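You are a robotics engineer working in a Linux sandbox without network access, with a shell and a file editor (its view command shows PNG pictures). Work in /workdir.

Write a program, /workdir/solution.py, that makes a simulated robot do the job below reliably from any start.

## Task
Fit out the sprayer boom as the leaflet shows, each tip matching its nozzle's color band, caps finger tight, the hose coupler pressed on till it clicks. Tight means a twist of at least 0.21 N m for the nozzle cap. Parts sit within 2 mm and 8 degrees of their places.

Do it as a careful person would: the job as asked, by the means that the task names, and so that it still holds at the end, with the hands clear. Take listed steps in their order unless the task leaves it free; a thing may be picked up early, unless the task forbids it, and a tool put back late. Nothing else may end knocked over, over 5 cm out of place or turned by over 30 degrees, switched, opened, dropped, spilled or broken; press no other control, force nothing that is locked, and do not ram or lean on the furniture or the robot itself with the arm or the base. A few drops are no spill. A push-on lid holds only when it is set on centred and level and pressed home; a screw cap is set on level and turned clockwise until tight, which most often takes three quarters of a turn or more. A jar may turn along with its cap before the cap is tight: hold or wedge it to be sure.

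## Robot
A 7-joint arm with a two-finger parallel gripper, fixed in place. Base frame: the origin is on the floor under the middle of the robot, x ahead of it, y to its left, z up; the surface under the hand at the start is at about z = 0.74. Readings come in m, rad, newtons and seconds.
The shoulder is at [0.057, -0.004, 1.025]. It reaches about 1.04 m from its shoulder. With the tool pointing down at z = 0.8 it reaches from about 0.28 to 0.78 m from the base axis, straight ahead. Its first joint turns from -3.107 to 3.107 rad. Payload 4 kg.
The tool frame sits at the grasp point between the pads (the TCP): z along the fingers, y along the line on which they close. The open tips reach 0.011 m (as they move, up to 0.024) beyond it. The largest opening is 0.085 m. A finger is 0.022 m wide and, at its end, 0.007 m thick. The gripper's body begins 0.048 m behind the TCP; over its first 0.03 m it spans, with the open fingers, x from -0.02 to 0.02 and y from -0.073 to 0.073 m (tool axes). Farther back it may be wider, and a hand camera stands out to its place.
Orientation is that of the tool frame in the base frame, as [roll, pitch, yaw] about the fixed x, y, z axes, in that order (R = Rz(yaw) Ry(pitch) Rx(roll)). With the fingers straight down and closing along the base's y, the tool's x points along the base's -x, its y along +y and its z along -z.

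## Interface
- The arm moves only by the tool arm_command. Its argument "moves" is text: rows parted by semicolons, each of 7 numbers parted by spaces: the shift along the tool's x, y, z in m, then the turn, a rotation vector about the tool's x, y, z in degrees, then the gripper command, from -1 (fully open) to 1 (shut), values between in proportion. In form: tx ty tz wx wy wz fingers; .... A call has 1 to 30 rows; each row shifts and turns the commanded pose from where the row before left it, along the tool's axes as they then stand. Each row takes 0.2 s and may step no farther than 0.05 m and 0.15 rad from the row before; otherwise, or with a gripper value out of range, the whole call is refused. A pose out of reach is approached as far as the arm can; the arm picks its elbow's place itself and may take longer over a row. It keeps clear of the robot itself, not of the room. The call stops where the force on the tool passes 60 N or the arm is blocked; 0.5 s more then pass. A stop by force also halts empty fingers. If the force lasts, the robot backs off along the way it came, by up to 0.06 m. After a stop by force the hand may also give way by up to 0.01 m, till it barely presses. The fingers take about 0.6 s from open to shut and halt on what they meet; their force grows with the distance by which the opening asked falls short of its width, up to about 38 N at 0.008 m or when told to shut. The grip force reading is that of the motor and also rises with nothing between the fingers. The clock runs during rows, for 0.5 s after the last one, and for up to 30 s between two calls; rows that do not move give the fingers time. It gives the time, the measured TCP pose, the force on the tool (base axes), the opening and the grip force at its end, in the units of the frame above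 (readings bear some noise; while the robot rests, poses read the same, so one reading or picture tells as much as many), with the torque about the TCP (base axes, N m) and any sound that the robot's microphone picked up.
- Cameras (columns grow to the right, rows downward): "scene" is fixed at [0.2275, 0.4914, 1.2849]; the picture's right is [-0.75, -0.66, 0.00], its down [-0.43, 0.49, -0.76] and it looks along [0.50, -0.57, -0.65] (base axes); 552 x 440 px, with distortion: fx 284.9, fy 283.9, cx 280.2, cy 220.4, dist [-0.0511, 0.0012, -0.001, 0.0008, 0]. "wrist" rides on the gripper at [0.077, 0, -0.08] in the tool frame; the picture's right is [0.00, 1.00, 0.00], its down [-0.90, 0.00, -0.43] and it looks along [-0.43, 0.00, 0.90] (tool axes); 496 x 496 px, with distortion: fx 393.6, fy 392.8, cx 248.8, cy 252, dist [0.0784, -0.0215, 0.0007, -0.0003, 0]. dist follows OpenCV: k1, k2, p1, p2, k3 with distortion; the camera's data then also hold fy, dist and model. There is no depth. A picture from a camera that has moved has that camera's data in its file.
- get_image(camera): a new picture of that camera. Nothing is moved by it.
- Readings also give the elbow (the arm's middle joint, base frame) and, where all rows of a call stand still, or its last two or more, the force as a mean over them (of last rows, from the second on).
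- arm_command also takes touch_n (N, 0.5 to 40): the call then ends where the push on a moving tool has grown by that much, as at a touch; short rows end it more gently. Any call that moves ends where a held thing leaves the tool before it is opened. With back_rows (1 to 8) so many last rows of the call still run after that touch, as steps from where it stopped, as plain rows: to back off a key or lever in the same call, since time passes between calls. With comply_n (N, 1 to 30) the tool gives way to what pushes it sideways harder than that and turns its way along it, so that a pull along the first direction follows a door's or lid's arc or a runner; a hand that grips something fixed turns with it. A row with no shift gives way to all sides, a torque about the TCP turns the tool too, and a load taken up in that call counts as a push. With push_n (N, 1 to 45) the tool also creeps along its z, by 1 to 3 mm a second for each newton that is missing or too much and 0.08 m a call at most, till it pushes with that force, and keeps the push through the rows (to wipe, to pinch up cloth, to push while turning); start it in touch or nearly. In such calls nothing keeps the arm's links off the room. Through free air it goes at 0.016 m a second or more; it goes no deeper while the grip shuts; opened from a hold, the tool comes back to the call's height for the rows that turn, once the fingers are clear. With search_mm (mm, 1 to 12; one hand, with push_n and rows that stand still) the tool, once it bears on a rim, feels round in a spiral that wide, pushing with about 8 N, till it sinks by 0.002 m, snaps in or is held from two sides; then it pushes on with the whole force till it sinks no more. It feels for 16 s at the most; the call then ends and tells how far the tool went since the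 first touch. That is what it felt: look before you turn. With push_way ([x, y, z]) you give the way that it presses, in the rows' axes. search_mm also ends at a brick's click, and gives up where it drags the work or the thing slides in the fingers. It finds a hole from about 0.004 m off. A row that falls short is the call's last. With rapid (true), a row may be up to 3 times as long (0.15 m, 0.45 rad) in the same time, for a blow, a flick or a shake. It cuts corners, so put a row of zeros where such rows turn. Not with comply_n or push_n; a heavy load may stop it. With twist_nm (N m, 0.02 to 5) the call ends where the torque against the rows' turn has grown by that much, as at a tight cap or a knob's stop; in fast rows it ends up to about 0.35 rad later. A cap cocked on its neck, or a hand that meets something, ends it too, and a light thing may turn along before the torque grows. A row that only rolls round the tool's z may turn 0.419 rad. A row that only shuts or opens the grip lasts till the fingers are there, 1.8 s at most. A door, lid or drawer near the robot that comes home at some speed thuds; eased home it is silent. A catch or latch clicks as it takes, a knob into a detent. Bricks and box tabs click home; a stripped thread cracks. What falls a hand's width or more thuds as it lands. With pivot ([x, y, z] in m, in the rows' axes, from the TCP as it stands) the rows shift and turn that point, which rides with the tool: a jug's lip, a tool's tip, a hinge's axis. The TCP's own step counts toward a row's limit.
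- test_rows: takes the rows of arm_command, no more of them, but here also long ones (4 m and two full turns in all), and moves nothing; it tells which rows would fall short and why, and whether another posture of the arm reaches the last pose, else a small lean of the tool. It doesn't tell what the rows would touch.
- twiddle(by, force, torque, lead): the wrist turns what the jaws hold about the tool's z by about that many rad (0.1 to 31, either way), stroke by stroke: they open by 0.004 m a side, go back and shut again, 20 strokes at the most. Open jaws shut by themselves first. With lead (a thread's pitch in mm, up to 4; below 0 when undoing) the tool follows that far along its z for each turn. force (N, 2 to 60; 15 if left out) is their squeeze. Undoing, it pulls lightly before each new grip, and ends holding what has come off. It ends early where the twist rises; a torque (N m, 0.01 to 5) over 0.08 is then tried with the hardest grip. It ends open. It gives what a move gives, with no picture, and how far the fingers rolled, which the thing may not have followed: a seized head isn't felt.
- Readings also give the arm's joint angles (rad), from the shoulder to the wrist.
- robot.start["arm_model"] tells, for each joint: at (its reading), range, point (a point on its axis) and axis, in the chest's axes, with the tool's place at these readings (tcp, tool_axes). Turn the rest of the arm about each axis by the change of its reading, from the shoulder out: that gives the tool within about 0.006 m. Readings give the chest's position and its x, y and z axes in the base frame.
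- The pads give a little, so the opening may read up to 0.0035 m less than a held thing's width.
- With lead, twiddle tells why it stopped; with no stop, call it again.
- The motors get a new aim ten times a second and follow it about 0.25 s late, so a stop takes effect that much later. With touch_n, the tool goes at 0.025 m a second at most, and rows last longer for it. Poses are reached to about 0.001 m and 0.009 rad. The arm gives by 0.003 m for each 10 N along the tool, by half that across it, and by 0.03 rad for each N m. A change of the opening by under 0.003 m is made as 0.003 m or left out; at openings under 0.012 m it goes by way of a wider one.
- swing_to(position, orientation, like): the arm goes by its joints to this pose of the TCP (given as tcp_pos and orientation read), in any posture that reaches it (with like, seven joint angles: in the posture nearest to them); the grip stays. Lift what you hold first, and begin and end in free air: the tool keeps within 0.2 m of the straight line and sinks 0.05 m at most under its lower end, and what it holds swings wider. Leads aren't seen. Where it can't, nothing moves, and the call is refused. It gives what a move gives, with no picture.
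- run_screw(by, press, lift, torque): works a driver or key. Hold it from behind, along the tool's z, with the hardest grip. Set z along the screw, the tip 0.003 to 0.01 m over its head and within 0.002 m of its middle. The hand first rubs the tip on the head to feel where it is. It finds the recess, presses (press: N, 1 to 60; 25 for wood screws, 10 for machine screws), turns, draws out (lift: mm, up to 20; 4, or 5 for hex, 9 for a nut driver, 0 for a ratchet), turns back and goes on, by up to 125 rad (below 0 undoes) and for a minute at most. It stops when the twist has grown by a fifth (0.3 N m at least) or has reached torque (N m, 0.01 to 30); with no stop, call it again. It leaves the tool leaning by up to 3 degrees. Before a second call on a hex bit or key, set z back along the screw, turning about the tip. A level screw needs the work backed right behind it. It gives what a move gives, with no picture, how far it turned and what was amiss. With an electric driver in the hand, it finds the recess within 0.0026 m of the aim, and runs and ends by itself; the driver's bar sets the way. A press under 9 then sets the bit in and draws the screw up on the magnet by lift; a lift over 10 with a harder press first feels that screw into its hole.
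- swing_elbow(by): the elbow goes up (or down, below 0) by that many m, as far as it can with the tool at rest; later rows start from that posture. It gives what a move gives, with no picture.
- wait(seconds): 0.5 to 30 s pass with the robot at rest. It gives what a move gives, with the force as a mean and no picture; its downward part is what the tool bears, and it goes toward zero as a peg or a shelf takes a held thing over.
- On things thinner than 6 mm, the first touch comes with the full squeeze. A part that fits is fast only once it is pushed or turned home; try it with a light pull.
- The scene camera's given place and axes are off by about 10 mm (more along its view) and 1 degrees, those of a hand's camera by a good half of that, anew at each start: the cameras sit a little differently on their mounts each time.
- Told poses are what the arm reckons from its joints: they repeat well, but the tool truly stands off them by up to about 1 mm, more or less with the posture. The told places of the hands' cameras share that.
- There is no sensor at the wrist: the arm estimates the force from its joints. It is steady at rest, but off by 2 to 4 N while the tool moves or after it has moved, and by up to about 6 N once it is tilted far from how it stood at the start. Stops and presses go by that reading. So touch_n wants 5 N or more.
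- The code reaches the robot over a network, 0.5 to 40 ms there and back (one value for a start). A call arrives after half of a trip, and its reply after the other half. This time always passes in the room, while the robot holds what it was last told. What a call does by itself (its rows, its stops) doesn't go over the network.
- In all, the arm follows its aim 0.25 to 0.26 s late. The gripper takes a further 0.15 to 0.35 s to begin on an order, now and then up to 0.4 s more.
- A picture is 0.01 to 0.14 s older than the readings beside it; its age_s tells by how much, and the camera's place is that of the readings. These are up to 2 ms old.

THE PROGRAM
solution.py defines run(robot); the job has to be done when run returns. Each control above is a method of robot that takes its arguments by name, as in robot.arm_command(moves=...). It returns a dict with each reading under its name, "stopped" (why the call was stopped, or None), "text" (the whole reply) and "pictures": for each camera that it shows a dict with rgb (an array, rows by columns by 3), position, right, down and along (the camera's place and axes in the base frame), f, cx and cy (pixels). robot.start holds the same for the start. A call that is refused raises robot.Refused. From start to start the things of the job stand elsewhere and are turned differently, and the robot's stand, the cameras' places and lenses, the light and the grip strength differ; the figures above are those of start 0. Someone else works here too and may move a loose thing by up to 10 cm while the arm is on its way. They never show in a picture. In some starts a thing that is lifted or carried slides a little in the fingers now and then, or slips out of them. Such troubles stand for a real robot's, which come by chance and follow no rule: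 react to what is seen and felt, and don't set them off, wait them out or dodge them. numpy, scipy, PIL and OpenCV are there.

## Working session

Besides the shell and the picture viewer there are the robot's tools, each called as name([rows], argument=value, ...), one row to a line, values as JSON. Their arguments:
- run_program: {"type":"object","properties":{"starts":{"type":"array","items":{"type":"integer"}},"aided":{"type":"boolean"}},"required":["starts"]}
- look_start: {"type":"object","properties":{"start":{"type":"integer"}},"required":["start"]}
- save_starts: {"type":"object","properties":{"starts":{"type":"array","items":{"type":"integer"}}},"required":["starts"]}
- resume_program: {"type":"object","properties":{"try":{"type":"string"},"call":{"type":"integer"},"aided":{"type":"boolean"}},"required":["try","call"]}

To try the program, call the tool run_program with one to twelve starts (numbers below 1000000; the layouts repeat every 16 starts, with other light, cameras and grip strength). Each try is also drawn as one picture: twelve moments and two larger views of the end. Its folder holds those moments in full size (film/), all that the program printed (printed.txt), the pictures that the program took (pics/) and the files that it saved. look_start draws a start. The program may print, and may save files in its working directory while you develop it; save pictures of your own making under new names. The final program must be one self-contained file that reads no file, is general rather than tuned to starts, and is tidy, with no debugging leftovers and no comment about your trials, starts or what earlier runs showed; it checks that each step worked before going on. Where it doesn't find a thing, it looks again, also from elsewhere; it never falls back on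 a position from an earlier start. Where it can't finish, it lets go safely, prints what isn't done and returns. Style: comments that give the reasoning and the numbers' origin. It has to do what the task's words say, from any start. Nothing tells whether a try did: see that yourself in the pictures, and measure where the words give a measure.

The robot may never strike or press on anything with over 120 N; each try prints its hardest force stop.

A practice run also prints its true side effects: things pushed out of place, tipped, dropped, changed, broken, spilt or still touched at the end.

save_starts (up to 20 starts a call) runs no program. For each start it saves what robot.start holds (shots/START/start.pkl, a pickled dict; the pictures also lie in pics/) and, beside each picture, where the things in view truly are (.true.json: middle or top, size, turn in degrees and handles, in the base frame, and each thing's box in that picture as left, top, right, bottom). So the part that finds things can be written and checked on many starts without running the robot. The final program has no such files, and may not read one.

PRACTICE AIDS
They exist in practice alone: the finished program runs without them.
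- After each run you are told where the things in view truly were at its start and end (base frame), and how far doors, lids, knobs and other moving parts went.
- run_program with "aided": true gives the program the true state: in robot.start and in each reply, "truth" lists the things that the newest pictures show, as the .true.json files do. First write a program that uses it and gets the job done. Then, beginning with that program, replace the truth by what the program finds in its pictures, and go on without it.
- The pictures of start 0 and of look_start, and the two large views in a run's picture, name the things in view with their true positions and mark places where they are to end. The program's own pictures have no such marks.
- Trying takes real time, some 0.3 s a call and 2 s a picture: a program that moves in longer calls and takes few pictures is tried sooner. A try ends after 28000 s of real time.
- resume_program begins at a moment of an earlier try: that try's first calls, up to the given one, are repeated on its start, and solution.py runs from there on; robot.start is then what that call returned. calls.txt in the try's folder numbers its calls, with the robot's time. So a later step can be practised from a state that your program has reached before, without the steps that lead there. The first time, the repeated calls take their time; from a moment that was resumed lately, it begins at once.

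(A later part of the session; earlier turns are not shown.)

```bash
cd /workdir && ls && wc -l src/* && cat src/10_base.py src/20_arm.py src/30_view.py
```

```text
ba.py
ba2.py
build.sh
data.py
dbg.py
exp_drop.py
exp_m1.py
exp_m2.py
exp_m3.py
exp_m4.py
exp_r.py
exp_s.py
exp_survey.py
exp_w.py
exp_w2.py
explore_lib.py
fcal.py
geo.py
lg.sh
main.py
model.py
mont.py
par.py
pics
pics.py
runs
short.sh
shots
solution.py
src
src_old1
start0
sub.py
t1.py
t10.py
t11.py
t12.py
t13.py
t14.py
t15.py
t16.py
t2.py
t3.py
t4.py
t5.py
t6.py
t7.py
t8.py
t9.py
v
viz.py
   95 src/10_base.py
  162 src/20_arm.py
  154 src/30_view.py
  132 src/35_solids.py
  122 src/37_fit.py
   32 src/40_calib.py
  300 src/50_bench.py
  254 src/60_plan.py
  148 src/65_scout.py
  317 src/70_job.py
 1716 total
import collections
import contextlib
import functools
import itertools
import weakref

import cv2
import numpy as np
from scipy import ndimage
from scipy.optimize import least_squares
from scipy.spatial.transform import Rotation

MM = 1e-3
DEG = np.pi / 180
UP = np.array([0.0, 0.0, 1.0])
TABLE_Z = 0.74            # as given; refined from the pictures of the boom
MAX_OPENING = 85 * MM


class Trouble(Exception):
    """A step that could not be done."""


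# ---------------------------------------------------------------- geometry

def unit(v):
    return v / np.maximum(np.linalg.norm(v, axis=-1, keepdims=True), 1e-12)


def flat(v):
    return np.asarray(v, float) * [1, 1, 0]


def at_height(p, z):
    return np.array([p[0], p[1], z])


def apart(a, b):
    """Distance seen from above."""
    return np.linalg.norm(flat(a - b), axis=-1)


def direction(angle, slope=0.0):
    return np.array([np.cos(angle) * np.cos(slope), np.sin(angle) * np.cos(slope), np.sin(slope)])


def bearing(v):
    return np.arctan2(v[1], v[0])


def wrap(angle, lowest=-np.pi):
    return (angle - lowest) % (2 * np.pi) + lowest


def ramp(value, zero, one):
    return np.clip((value - zero) / (one - zero), 0, 1)


def turn(rotvec):
    return cv2.Rodrigues(np.asarray(rotvec, float))[0]


def rotvec(matrix):
    return Rotation.from_matrix(matrix).as_rotvec()


def angle_between(a, b):
    return np.arctan2(np.linalg.norm(np.cross(a, b)), a @ b)


def swing(a, b):
    """The shortest turn (rotation vector) from direction a to direction b."""
    return unit(np.cross(a, b)) * angle_between(a, b)


def hand_axes(heading, lean=(0, 0, 0)):
    """Fingers down with the camera on the side `heading`, then turned by `lean`."""
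    return turn(lean) @ turn(UP * heading) @ np.diag([1.0, -1.0, -1.0])


def pitched(heading, pitch):
    """Hand axes turned about the closing line; a positive pitch lowers the camera."""
    return hand_axes(heading, pitch * direction(heading + np.pi / 2))


def heading_and_lean(axes):
    lean = swing(-UP, axes[:, 2])
    return bearing(turn(-lean) @ axes[:, 0]), lean


def fingertip_reach(opening):
    """How far the tips stand beyond the TCP. Each finger swings on a 57.5 mm
    link, which gives the stated 11 mm when open and 24 mm when shut."""
    return np.sqrt((57.5 * MM) ** 2 - (opening / 2 - 5.7 * MM) ** 2) - 33.1 * MM


# --------------------------------------------------------------------- arm

TOUCH = 8                 # N; the force reading wanders by up to 6 N in free air


class Arm:
    """Moves to absolute poses. Rows are steps from the commanded pose, which
    no reading tells, so it is kept here as aim_p and aim_axes."""

    # The last joint ends where the camera faces the robot, so headings are
    # counted from "camera outward" and never turned across that side.
    LOWEST_ROLL = -160 * DEG
    LEAST_STRETCH, MOST_STRETCH = 0.36, 0.975       # just inside the elbow's range

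    def __init__(self, robot):
        self.robot = robot
        model = robot.start["arm_model"]
        joints = np.array(model["point"])
        self.shoulder = np.array(robot.start["chest position"]) + at_height(joints[0], joints[1, 2])
        self.upper_arm = np.linalg.norm(joints[3] - joints[1])
        self.forearm = np.linalg.norm(joints[5] - joints[3])
        self.hand = np.linalg.norm(model["tcp"] - joints[5])
        self.width = MAX_OPENING      # the opening asked
        self.clicked = False
        self._note(robot.start)
        self.aim_here()

    def _note(self, reading):
        self.reading = reading
        self.p = np.array(reading["tcp_pos"])
        self.axes = Rotation.from_euler("xyz", reading["orientation"]).as_matrix()
        self.opening = reading["opening"]
        self.force = np.array(reading.get("mean force", reading["contact_force"]))
        self.clicked |= any(sound in (reading.get("heard") or "") for sound in ("snap", "click"))

    def aim_here(self):
        """Counts the next rows from the measured pose: a stop resets the commanded
        pose, and over many calls it drifts."""
        self.aim_p, self.aim_axes = self.p, self.axes

    def azimuth(self, p):
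        return bearing(p - self.shoulder)

    def roll(self, p, heading):
        return wrap(heading - self.azimuth(p), self.LOWEST_ROLL)

    def stretch(self, p, axes):
        """Shoulder-to-wrist distance as a share of the straight arm's."""
        wrist = p - self.hand * axes[:, 2]
        return np.linalg.norm(wrist - self.shoulder) / (self.upper_arm + self.forearm)

    def ease(self, p, axes):
        """How far a pose is from the arm's limits, with the elbow on top: under 0
        is too near, 1 is easy. The wrist bends by 117 degrees at most, and the
        joints beside it end at 175 degrees."""
        to_wrist = p - self.hand * axes[:, 2] - self.shoulder
        span = np.linalg.norm(to_wrist)
        side = unit(np.cross(UP, to_wrist))
        cosine = (self.forearm ** 2 + span ** 2 - self.upper_arm ** 2) / (2 * self.forearm * span)
        forearm = turn(side * np.arccos(np.clip(cosine, -1, 1))) @ to_wrist / span
        # Where the wrist is nearly straight, the elbow takes up a sideways lean.
        hinge, bend = np.cross(forearm, axes[:, 2]) + 0.3 * side, angle_between(forearm, axes[:, 2]) / DEG
        roll = max(angle_between(hinge, -axes[:, 1]), abs(self.roll(p, heading_and_lean(axes)[0]))) / DEG
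        stretch = self.stretch(p, axes)
        return min(1, (self.MOST_STRETCH - stretch) / 0.04, (stretch - self.LEAST_STRETCH) / 0.04, (112 - bend) / 10,
                   (75 - angle_between(hinge, side) / DEG) / 20, (155 - roll) / 20)

    def within_reach(self, p, axes):
        """The pose, leaning outward or inward as little as the arm's length asks."""
        about = np.cross(direction(self.azimuth(p)), UP)
        for _ in range(45):
            stretch = self.stretch(p, axes)
            if self.LEAST_STRETCH <= stretch <= self.MOST_STRETCH:
                break
            axes = turn(about * DEG * np.sign(stretch - self.LEAST_STRETCH)) @ axes
        return p, axes

    def follow(self, poses, **options):
        """Runs through the poses, in rows short enough to be taken. Returns
        whether all of them were run."""
        rows = []
        p, axes = self.aim_p, self.aim_axes
        for next_p, next_axes in poses:
            shift, spin = next_p - p, rotvec(axes.T @ next_axes)
            count = int(max(np.linalg.norm(shift) / 0.048, np.linalg.norm(spin) / 0.145)) + 1
            for _ in range(count):
                numbers = [*axes.T @ shift / count, *spin / count / DEG, 1 - 2 * self.width / MAX_OPENING]
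                p, axes = p + shift / count, axes @ turn(spin / count)
                rows.append((" ".join(f"{number:.6f}" for number in numbers), p, axes))
        for first in range(0, len(rows), 30):
            batch = rows[first:first + 30]
            self._note(self.robot.arm_command(moves="; ".join(row[0] for row in batch), **options))
            _, self.aim_p, self.aim_axes = batch[-1]
            if self.reading["stopped"] or "out of reach" in self.reading["text"]:
                note("  STOP", self.reading["stopped"], self.reading["text"].split("]]")[-1].replace("\n", " ")[:150], self.p, self.force, self.reading["joint angles"])
                self.aim_here()
                return False
        return True

    def line(self, start, end, step=35 * MM, turn_step=0.12):
        """Poses along a straight line, turning the way that the wrist allows."""
        (p0, axes0), (p1, axes1) = start, end
        heading0, lean0 = heading_and_lean(axes0)
        heading1, lean1 = heading_and_lean(axes1)
        spin = (self.roll(p1, heading1) - self.roll(p0, heading0)
                + wrap(self.azimuth(p1) - self.azimuth(p0)))
        count = int(max(np.linalg.norm(p1 - p0) / step,
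                        (abs(spin) + np.linalg.norm(lean1 - lean0)) / turn_step)) + 1
        return [(p0 + s * (p1 - p0), hand_axes(heading0 + s * spin, lean0 + s * (lean1 - lean0)))
                for s in np.arange(1, count + 1) / count]

    def move(self, p, axes=None, step=35 * MM, **options):
        end = (p, self.aim_axes if axes is None else axes)
        poses = self.line((self.aim_p, self.aim_axes), end, step)
        # The extra row lets the arm come to rest before a picture is taken.
        return self.follow(poses + [end], **options)

    def feel_to(self, p, axes=None):
        """Moves gently, ending at a touch. Returns whether the way was free."""
        return self.move(p, axes, step=5 * MM, touch_n=TOUCH)

    def settle(self, p, axes, point, tolerance=0.5 * MM):
        """Comes down to a pose so that a point of the tool stands at its place.
        Friction in the joints swallows small corrections and scatters each
        landing by 0.25 mm, so it lands anew, corrected by half the error, till
        one is near enough. Returns whether the way was free."""
        aim = p
        for count in range(12):
            lift = 0 if count else 4 * MM
            way = [(aim + height * UP, axes) for height in (4 * MM, 4 * MM, (4 * MM + lift) / 2, lift, lift)]
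            if not self.follow(self.line((self.aim_p, self.aim_axes), way[0], 5 * MM) + way[1:], touch_n=TOUCH):
                return False
            error = p + lift * UP + axes @ point - self.p - self.axes @ point
            if count and np.linalg.norm(error * [1, 1, 0.7]) < tolerance + count * 0.03 * MM:
                break
            aim = aim + error * (0.5 if count else 1)
        note("   settle", count, error / MM)
        return True

    def set_opening(self, width):
        self.width = width
        self.follow([(self.aim_p, self.aim_axes)] * 2)

    def holds(self):
        """Empty jaws go on to the opening asked."""
        return self.opening > self.width + 1.2 * MM

    def bear(self, force):
        """Steps toward pressing straight down with a force. The arm gives by at
        least 0.15 mm for each newton, so the step never goes too far."""
        self.move(self.aim_p + (self.force - force * UP) * 0.15 * MM)

    def elbow_up(self, p, heading):
        """Swings to a plumb pose in the posture with the elbow on top."""
        like = [self.azimuth(p), 0.3, 0.0, 1.5, 0.0, 1.3, self.roll(p, heading)]
        axes = hand_axes(heading)
        self._note(self.robot.swing_to(
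            position=p.tolist(), orientation=Rotation.from_matrix(axes).as_euler("xyz").tolist(),
            like=[float(q) for q in like]))
        self.aim_here()


# ---------------------------------------------------------------- pictures

class Mount:
    """Place and axes (right, down, along) of a camera on what carries it."""

    def __init__(self, place, axes):
        self.place, self.axes = np.array(place, float), np.array(axes, float)
        self.gains = np.full(3, 1 / 255)

    @classmethod
    def told(cls, picture, p=np.zeros(3), axes=np.eye(3)):
        camera = np.stack([picture["right"], picture["down"], picture["along"]], axis=1)
        return cls(axes.T @ (picture["position"] - p), turn(rotvec(axes.T @ camera)))


class View:
    """A picture with its camera. For the hand's camera p, axes and opening
    are those of the tool when it was taken."""

    def __init__(self, picture, mount, p=np.zeros(3), axes=np.eye(3), opening=None):
        self.rgb = np.asarray(picture["rgb"], np.float32)
        self.focal = np.array([picture["f"], picture.get("fy", picture["f"])])
        self.middle = np.array([picture["cx"], picture["cy"]])
        self.dist = np.array(picture.get("dist", np.zeros(5)), float)
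        self.mount, self.p, self.axes, self.opening = mount, p, axes, opening
        self.likenesses = {}

    @property
    def eye(self):
        return self.p + self.axes @ self.mount.place

    def project(self, points):
        q = (points - self.eye) @ (self.axes @ self.mount.axes)
        depth = np.maximum(q[..., 2], 1e-6)
        x, y = q[..., 0] / depth, q[..., 1] / depth
        k1, k2, p1, p2, k3 = self.dist
        # Beyond the picture's corners the lens polynomial would fold back.
        x, y = np.clip(x, -2, 2), np.clip(y, -2, 2)
        r2 = np.minimum(x * x + y * y, 2.5)
        gain = 1 + r2 * (k1 + r2 * (k2 + r2 * k3))
        bent = np.stack([x * gain + 2 * p1 * x * y + p2 * (r2 + 2 * x * x),
                         y * gain + 2 * p2 * x * y + p1 * (r2 + 2 * y * y)], axis=-1)
        return bent * self.focal + self.middle

    def camera_rays(self, pixels):
        bent = ((pixels - self.middle) / self.focal).reshape(-1, 1, 2)
        xy = cv2.undistortPoints(bent, np.eye(3), self.dist)[:, 0]
        return unit(np.c_[xy, np.ones(len(xy))])

    def sample(self, pixels, image=None, how=cv2.INTER_LINEAR):
        image = self.rgb if image is None else image
        row = pixels.astype(np.float32).reshape(1, -1, 2)
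        # OpenCV takes rows of at most 32767 points.
        values = [cv2.remap(image, row[:, k:k + 30000], None, how, borderMode=cv2.BORDER_REPLICATE)[0]
                  for k in range(0, row.shape[1], 30000)]
        return np.concatenate(values or [[]]).reshape(pixels.shape[:-1] + image.shape[2:])

    def likeness(self, paint):
        """For each pixel, from 0 to 1, how much it looks like a paint. Ratios of
        channels hardly change in shadow; each ramp runs from beyond the value
        of the wood and the other paints to just short of the paint's own."""
        if paint not in self.likenesses:
            r, g, b = np.moveaxis(cv2.GaussianBlur(self.rgb, (0, 0), 0.7) * self.mount.gains + 0.01, -1, 0)
            grey = (r + g + b) / 3
            plain = ramp(np.minimum(np.minimum(r, g), b) / np.maximum(np.maximum(r, g), b), 0.7, 0.88)
            # Gloss adds white, which leaves the hue: 0 for red, 0.15 for the washers, 0.55 for wood.
            hue = (g - b) / np.maximum(r - b, 0.01)
            reddish = ramp((g + 0.02) / r, 0.85, 0.7)
            self.likenesses[paint] = {
                "red": lambda: reddish * ramp(hue, 0.3, 0.1),
                "orange": lambda: reddish * ramp(hue, 0.45, 0.25) * ramp(g / r, 0.28, 0.37),
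                "yellow": lambda: ramp(b / np.minimum(r, g), 0.65, 0.35),
                "brass": lambda: ramp(b / np.minimum(r, g), 0.7, 0.4),
                "blue": lambda: ramp(r / b, 1.0, 0.5) * ramp(g / b, 1.1, 0.9),
                "green": lambda: ramp(np.maximum(r, b) / g, 1.0, 0.7),
                "black": lambda: ramp(np.log(grey), np.log(0.6), np.log(0.04)) * 2,
                "white": lambda: plain * ramp(grey, 0.1, 0.6),
                "steel": lambda: ramp(grey, 0.6, 0.3),
            }[paint]().astype(np.float32)
        return self.likenesses[paint]

    def in_frame(self, pixels, border=4):
        size = np.array(self.rgb.shape[1::-1])
        return np.all((pixels >= border) & (pixels < size - border), axis=-1)

    def behind_fingers(self, points):
        """Whether a finger (pad, backing or knuckle, as boxes) hides the points."""
        hidden = np.zeros(points.shape[:-1], bool)
        if self.opening is None:
            return hidden
        sight = (points - self.p) @ self.axes - self.mount.place + 1e-9
        corner = np.array([0, self.opening / 2, fingertip_reach(self.opening)])
        for box, side in itertools.product(FINGER_BOXES, ([1, 1, 1], [1, -1, 1])):
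            a, b = (((corner + end) * side - self.mount.place) / sight for end in box)
            enter, leave = np.minimum(a, b).max(axis=-1), np.maximum(a, b).min(axis=-1)
            hidden |= (enter < leave) & (enter < 1) & (leave > 0)
        return hidden

    def far_points(self):
        """A point 1 m away for every fourth pixel."""
        pixels = np.mgrid[0:self.rgb.shape[1]:4, 0:self.rgb.shape[0]:4].T
        rays = self.camera_rays(pixels.reshape(-1, 2)) @ (self.axes @ self.mount.axes).T
        return self.eye + rays.reshape(*pixels.shape[:2], 3)

    def finger_mask(self):
        return self.behind_fingers(self.far_points).astype(np.float32)

    def shows(self, pixels, mask=None):
        """Whether pixels lie in the picture and outside a mask over far_points."""
        return self.in_frame(pixels) & (self.sample(pixels / 4, self.finger_mask if mask is None else mask) < 0.3)

    def sees(self, points):
        return self.in_frame(self.project(points)) & ~self.behind_fingers(points)


# Opposite corners in tool axes from the middle of a pad's tip edge, measured
# in the hand's pictures, with 0.5 mm to spare for blur.
FINGER_BOXES = np.array([[[-11.5, -0.5, -40], [11.5, 7.2, 0.3]],
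                         [[-12, 6, -40], [12, 14, -7]],
                         [[-16, 0, -70], [16, 45, -33]]]) * MM


def table_grid(centre, half, step, z, heading=0.0):
    """A level grid of points; its columns run along `heading`."""
    u = np.arange(-half[0], half[0] + step / 2, step)
    v = np.arange(-half[1], half[1] + step / 2, step)
    return (at_height(centre, z) + u[None, :, None] * direction(heading)
            + v[:, None, None] * direction(heading + np.pi / 2))


def spot_plate(views, around, span, step, headings):
    """The boom's green plate within `span` of a place: how much greener it is
    than its surroundings (0 to 1), its middle and its heading."""
    grid = table_grid(around, [span + 0.28] * 2, step, TABLE_Z + PLATE_HEIGHT)
    total, count = np.zeros(grid.shape[:2], np.float32), np.full(grid.shape[:2], 0.01, np.float32)
    for view in views:
        r, g, b = np.moveaxis(np.log(cv2.GaussianBlur(view.rgb, (0, 0), 0.7) + 12), -1, 0)
        seen = view.sees(grid)
        total += seen * view.sample(view.project(grid), ramp(np.minimum(g - r + 0.05, g - b), 0, 0.12))
        count += seen
    offsets = table_grid(np.zeros(3), [int(0.28 / step) * step] * 2, step, 0)
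    best = (0.0, around, 0.0)
    for heading in headings:
        outside = np.maximum(abs(offsets @ direction(heading)) - PLATE_HALF[0],
                             abs(offsets @ direction(heading + np.pi / 2)) - PLATE_HALF[1])
        plate, rim = outside < 0, (outside >= 0) & (outside < 0.035)
        score = cv2.filter2D(total / count, -1, plate / plate.sum() - rim / rim.sum()) * (apart(grid, around) < span)
        cell = np.unravel_index(score.argmax(), score.shape)
        if score[cell] > best[0]:
            best = (score[cell], grid[cell], heading)
    return best
```

```bash
cd /workdir && cat src/35_solids.py src/37_fit.py src/40_calib.py
```

```text
# ------------------------------------------------------------------ shapes

class Shape:
    """A solid of revolution. Its section runs as (radius, height, paint of the
    next face) in mm from the foot outward, up and back in."""

    def __init__(self, name, section):
        self.name = name
        self.section = np.array([corner[:2] for corner in section], float) * MM
        self.paints = np.array([corner[2] for corner in section[:-1]] + [""])
        self.radius, self.height = self.section.max(axis=0)


def tip_shape(colour):
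    return Shape(f"{colour} tip", [
        (0, 0, colour), (8.8, 0, colour), (8.8, 2.3, colour), (6, 2.3, colour), (6, 13, colour),
        (4.3, 16.2, colour), (2.15, 16.2, "steel"), (0, 16.2)])


def nozzle_shape(colour):
    return Shape(f"{colour} nozzle", [
        (0, -37.1, colour), (12.65, -37.1, colour), (12.65, -23.45, colour), (12.1, -23.45, "black"),
        (12.1, 0, "black"), (10.3, 0, "black"), (9.5, -1, "black"), (9.5, -8, "black"), (7, -8, "black"),
        (7, -36, "black"), (0, -36)])


# All sections were measured in close pictures taken from many sides.
COLOURS = ("red", "yellow", "blue")
TIPS = {colour: tip_shape(colour) for colour in COLOURS}
NOZZLES = {colour: nozzle_shape(colour) for colour in COLOURS}
STRAINER = Shape("strainer", [
    (0, 0, "steel"), (4.3, 0, "steel"), (5.2, 1.5, "steel"), (5.2, 30, "white"), (8.65, 30, "white"),
    (8.65, 32, "white"), (3.4, 32, "black"), (0, 32)])
WASHER = Shape("washer", [
    (3.8, 0, "orange"), (8.6, 0, "orange"), (8.6, 3.8, "orange"), (3.8, 3.8, "orange"), (3.8, 0)])
CAP = Shape("cap", [(0, 0, "black"), (16.8, 0, "black"), (16.8, 16, "black"), (0, 16)])
# Its holes are black on black and show too faintly to place it by, but they tell which way up it is.
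HOLLOW_CAP = Shape("cap", [
    (13, 0, "white"), (16.8, 0, "white"), (16.8, 16, "white"), (6.4, 16, "steel"), (6.4, 13, "steel"),
    (13, 13, "steel"), (13, 0)])
COUPLER = Shape("coupler", [
    (0, 20, "green"), (8.5, 20, "green"), (8.5, 2, "green"), (10.5, 0, "green"), (15.7, 0, "green"),
    (15.7, 27, "green"), (10.6, 32.8, "green"), (5.7, 32.8, "brass"), (5.7, 49.8, "brass"), (0, 49.8)])
INLET = Shape("inlet", [
    (0, -8.5, "black"), (7.9, -8.5, "black"), (7.9, -6.5, "brass"), (7.9, -3.6, "brass"), (6.2, 0, "brass"),
    (4.4, 0, "black"), (0, 0)])


class Body:
    """A shape at a place: p is the section's origin, the last of axes its axis."""

    def __init__(self, shape, p, axis=UP):
        self.shape, self.p = shape, np.array(p, float)
        self.axes = turn(angle_between(UP, axis) * direction(bearing(axis) + np.pi / 2))

    @property
    def axis(self):
        return self.axes[:, 2]

    def at(self, height):
        return self.p + height * self.axis

    @property
    def middle(self):
        return self.at(self.shape.height / 2)

    @property
    def lying(self):
        return abs(self.axis[2]) < np.cos(10 * DEG)

    @property
    def bottom(self):
        return self.p[2] + (self.shape.section @ [-np.hypot(*self.axis[:2]), self.axis[2]]).min()

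    def carried(self, p=np.zeros(3), axes=np.eye(3)):
        """A copy, taken from the axes of a tool at this pose to the base frame."""
        return Body(self.shape, p + axes @ self.p, axes @ self.axis)

    def hit(self, eye, points):
        """Where lines of sight first meet the body, as a share of the way to
        the points (infinite for a miss), and the paint there."""
        origin, rays = (eye - self.p) @ self.axes, (points - eye) @ self.axes + 1e-9
        (r, z), (dr, dz) = self.shape.section[:-1].T, np.diff(self.shape.section, axis=0).T
        # A share s along a face's section is met at t0 + s * dt; the radii
        # of ray and face agree at the roots of a quadratic in s.
        t0, dt = (z - origin[2]) / rays[:, 2:], dz / rays[:, 2:]
        x, y = origin[0] + t0 * rays[:, :1], origin[1] + t0 * rays[:, 1:2]
        dx, dy = dt * rays[:, :1], dt * rays[:, 1:2]
        a, b, c = dx * dx + dy * dy - dr * dr, x * dx + y * dy - r * dr, x * x + y * y - r * r
        with np.errstate(invalid="ignore", divide="ignore"):
            s = (np.multiply.outer([-1, 1], np.sqrt(b * b - a * c)) - b) / a
        t = np.where((s >= 0) & (s <= 1), t0 + s * dt, np.inf).min(axis=0)
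        first = t.min(axis=1)
        return first, self.shape.paints[np.where(np.isfinite(first), t.argmin(axis=1), -1)]

    def hides(self, eye, points):
        return (1 - self.hit(eye, points)[0]) * np.linalg.norm(points - eye, axis=1) > 0.7 * MM

    def outline(self, eye, others=()):
        """The visible borders of its paints in body axes: points, tangents and
        the paint that ends there."""
        origin = (eye - self.p) @ self.axes
        section = self.shape.section
        points, tangents = [], []
        for r, z in np.unique(section[section[:, 0] > 0], axis=0):
            angles = np.linspace(0, 2 * np.pi, int(r / MM * 4), endpoint=False)
            ring = np.c_[np.cos(angles), np.sin(angles), 0 * angles]
            points.append(r * ring + z * UP)
            tangents.append(np.cross(UP, ring))
        for (r, z), (dr, dz) in zip(section, np.diff(section, axis=0)):
            # Sight grazes a cone where it is tangent to the cone's circle at the eye's height.
            cosine = (r + (origin[2] - z) * dr / dz) / np.hypot(*origin[:2]) if dz > 0 else 1
            for side in (-1, 1) if abs(cosine) < 1 else ():
                out = direction(bearing(origin) + side * np.arccos(cosine))
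                count = int(dz / (1.5 * MM)) + 1
                s = (np.arange(count)[:, None] + 0.5) / count
                points.append((r + s * dr) * out + (z + s * dz) * UP)
                tangents.append(np.tile(unit(dr * out + dz * UP), (count, 1)))
        points, tangents = np.concatenate(points), np.concatenate(tangents)
        world = self.p + points @ self.axes.T
        aside = 0.15 * MM * unit(np.cross(tangents @ self.axes.T, world - eye))
        inner, outer = (self.hit(eye, world + side * aside)[1] for side in (-1, 1))
        seen = inner != outer
        for body in (self, *others):
            seen &= ~body.hides(eye, world)
        # Between two paints the more telling one is watched.
        rank = {"": 0, "steel": 1, "white": 2, "black": 3}
        flip = np.array([rank.get(a, 4) < rank.get(b, 4) for a, b in zip(inner, outer)])
        tangents[flip] *= -1
        return points[seen], tangents[seen], np.where(flip, outer, inner)[seen]


# ----------------------------------------------------------------- fitting

FAINTEST_EDGE = 8         # grey levels a pixel; the grain makes up to about 6


def find_edges(view, points, tangents, reach, paints=None):
    """Searches `reach` pixels to both sides of modelled edge points for the
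    real edge. Returns its pixels, the normals and its contrast. Where a point
    has a paint, the likeness to it has to fall along the normal; white and
    steel may be lighter or darker than what lies behind them."""
    pixels = view.project(points)
    along = unit(view.project(points + 0.1 * MM * tangents) - pixels)
    normals = np.stack([along[:, 1], -along[:, 0]], axis=1)
    steps = np.arange(-reach - 2, reach + 2.1, 0.25)
    lines = pixels[:, None] + steps[:, None] * normals[:, None]
    colours = view.sample(lines, how=cv2.INTER_CUBIC)
    steps = steps[8:-8]
    slope = np.linalg.norm(colours[:, 10:-6] - colours[:, 6:-10], axis=2)
    contrast = slope.copy()
    for paint in set(() if paints is None else paints) - {"white", "steel"}:
        like = view.sample(lines[paints == paint], view.likeness(paint))
        contrast[paints == paint] *= np.clip((like[:, :-16] - like[:, 16:]) / 0.3, 0, 1)
    contrast[:, 1:-1] *= (slope[:, 1:-1] >= slope[:, :-2]) & (slope[:, 1:-1] > slope[:, 2:])
    best = 1 + (np.sqrt(contrast) * np.exp(-0.5 * (steps / reach) ** 2))[:, 1:-1].argmax(axis=1)
    rows = np.arange(len(best))
    before, peak, after = (slope[rows, best + k] for k in (-1, 0, 1))
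    between = np.clip(0.5 * (before - after) / np.minimum(before - 2 * peak + after, -1e-6), -1, 1)
    return pixels + (steps[best] + 0.25 * between)[:, None] * normals, normals, contrast[rows, best]


def fit(bodies, views, spread, frame=np.eye(3), others=(), reaches=(4, 2.5, 1.5), mount=None):
    """Moves bodies till their outlines lie on the pictures' edges. `spread`
    tells how far they may be off: mm along, then degrees about the axes of
    `frame`. With `mount`, the hand's camera is corrected too, by these bodies
    and the pads. Returns the share of outline points that found an edge."""
    spread = np.array(spread) * np.repeat([MM, DEG], 3)
    movers = [(body, body.p, body.axes, body.middle - body.p) for body in bodies]
    scales = np.array([spread] * len(bodies) + [np.repeat([6 * MM, 0.6 * DEG], 3)] * bool(mount))
    told = mount and (mount.place, mount.axes)

    def gaps(change, edges):
        steps = scales.copy()
        steps[scales > 0] *= change
        for (body, p, axes, half), step in zip(movers, steps):
            tilt = turn(frame @ step[3:])
            body.p, body.axes = p + frame @ step[:3] + half - tilt @ half, tilt @ axes
        if mount:
            mount.place, mount.axes = told[0] + steps[-1, :3], turn(steps[-1, 3:]) @ told[1]
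        return np.concatenate([
            np.where(contrast > FAINTEST_EDGE, ((view.project(body.p + points @ body.axes.T) - pixels) * normals).sum(axis=1), 9)
            for view, body, points, pixels, normals, contrast in edges])

    def misfit(change, edges, reach):
        # Wrong edges count little (Cauchy's loss); the spread acts as a spring.
        gap = gaps(change, edges) / (reach / 3)
        return np.concatenate([np.sign(gap) * np.sqrt(np.log1p(gap * gap)), change])

    change = np.zeros((scales > 0).sum())
    for reach in reaches:
        edges = []
        for view in views:
            outlines = [(view, *pad_outline(view.opening), None)] if mount else []
            for body in bodies:
                outline = body.outline(view.eye, others)
                seen = view.sees(body.p + outline[0] @ body.axes.T)
                outlines += [(body, *(values[seen] for values in outline))] * int(seen.any())
            edges += [(view, body, points, *find_edges(view, body.p + points @ body.axes.T, tangents @ body.axes.T, reach, paints))
                      for body, points, tangents, paints in outlines]
        if not edges:
            return 0.0
        change = least_squares(misfit, change, args=(edges, reach), x_scale="jac", ftol=1e-4, max_nfev=20).x
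    return (abs(gaps(change, edges)) < 1).mean()


def seek(body, views, span, step=1.2 * MM, heights=(0,), frame=np.eye(3), others=()):
    """Shifts a body, up to `span` along the first two axes of `frame` and by one
    of `heights` along the third, to where its paints end best along its
    outline. Returns that score, from 0 to 1."""
    rows = [np.arange(-int(half / step), int(half / step) + 1) * step for half in np.broadcast_to(span, 2)]
    shifts = np.array(list(itertools.product(*rows, heights))) @ frame.T
    # Ten imagined misses keep a place where little is seen from winning.
    score, count = np.zeros(len(shifts)), np.full(len(shifts), 10.0)
    for view in views:
        points, tangents, paints = (values[::2] for values in body.outline(view.eye, others))
        points = body.p + points @ body.axes.T
        aside = step * unit(np.cross(tangents @ body.axes.T, points - view.eye))
        outward = view.project(points + aside) - view.project(points)
        pixels = view.project(points + shifts[:, None])
        seen = view.shows(pixels)
        for paint in set(paints):
            inner, outer = ((pixels + side * outward)[:, paints == paint] for side in (-1, 1))
            if paint in ("white", "steel"):
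                fall = abs(np.log((view.sample(inner) + 10) / (view.sample(outer) + 10))).max(axis=2)
            else:
                fall = view.sample(inner, view.likeness(paint)) - view.sample(outer, view.likeness(paint))
            score += (np.tanh(2.5 * np.maximum(fall, 0)) * seen[:, paints == paint]).sum(axis=1)
        count += seen.sum(axis=1)
    if score.any():
        body.p = body.p + shifts[(score / count).argmax()]
    return (score / count).max()


def painted(body, views, others=()):
    """How well, from 0 to 1, the views show the body's paints inside its outline."""
    likes = {}
    for view in views:
        across = turn(swing(UP, unit(body.p - view.eye)))
        centre = body.at(body.shape.section[:, 1].min() / 2 + body.shape.height / 2)
        points = centre + table_grid(np.zeros(3), (30 * MM, 30 * MM), 1.5 * MM, 0).reshape(-1, 3) @ across.T
        share, paints = body.hit(view.eye, points)
        met = paints != ""
        points, paints = view.eye + share[met, None] * (points[met] - view.eye), paints[met]
        seen = view.sees(points)
        for other in others:
            seen &= ~other.hides(view.eye, points)
        for paint in set(paints[seen]) - {"steel"}:
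            likes.setdefault(paint, []).extend(view.sample(view.project(points[seen & (paints == paint)]), view.likeness(paint)) > 0.3)
    total = sum(len(like) for like in likes.values())
    # Blur and gloss take up to a quarter of a face; tiny faces tell nothing.
    return min([ramp(np.mean(like), 0, 0.75) for like in likes.values() if len(like) > 0.15 * total], default=0.0)


# ------------------------------------------------------------- calibration

# Straight edges of a pad (22 x 6.5 x 37.5 mm, corners rounded by 5 mm) that
# the hand's camera sees, from the middle of the pad's tip edge.
PAD_EDGES = np.array([[[-11, 0, -7], [-11, 0, -18]], [[-11, 0, -19], [-11, 0, -30]],
                      [[-6, 0, 0], [6, 0, 0]], [[10.15, 1, -2.2], [10.15, 5.5, -2.2]],
                      [[11, 6.5, -5], [11, 6.5, -10]], [[11, 2, -37.5], [11, 5, -37.5]]]) * MM


def pad_outline(opening):
    """Points and tangents of both pads' edges in tool axes."""
    edges = PAD_EDGES + [0, opening / 2, fingertip_reach(opening)]
    edges = np.concatenate([edges, edges * [1, -1, 1]])
    points = np.linspace(edges[:, 0], edges[:, 1], 8, axis=1).reshape(-1, 3)
    return points, np.repeat(unit(edges[:, 1] - edges[:, 0]), 8, axis=0)


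def seek_pads(mount, views):
    """Tries camera places within 20 mm of the told one for where the pads' edges show."""
    across, along = np.arange(-20, 20.1, 0.8), np.arange(-21, 21.1, 3)
    shifts = np.array(list(itertools.product(across, across, along))) * MM @ mount.axes.T
    score = np.zeros(len(shifts))
    for view in views:
        points, tangents = (values @ view.axes.T for values in pad_outline(view.opening))
        points += view.p
        way = unit(view.project(points + 0.1 * MM * tangents) - view.project(points))
        grey = cv2.GaussianBlur(np.log(view.rgb.mean(axis=2) + 10), (0, 0), 2.0)
        slopes = view.sample(view.project(points - (shifts @ view.axes.T)[:, None]), np.dstack(np.gradient(grey)))
        score += np.sqrt(abs(slopes[..., 1] * way[:, 1] - slopes[..., 0] * way[:, 0])).mean(axis=1)
    mount.place = mount.place + shifts[score.argmax()]
```

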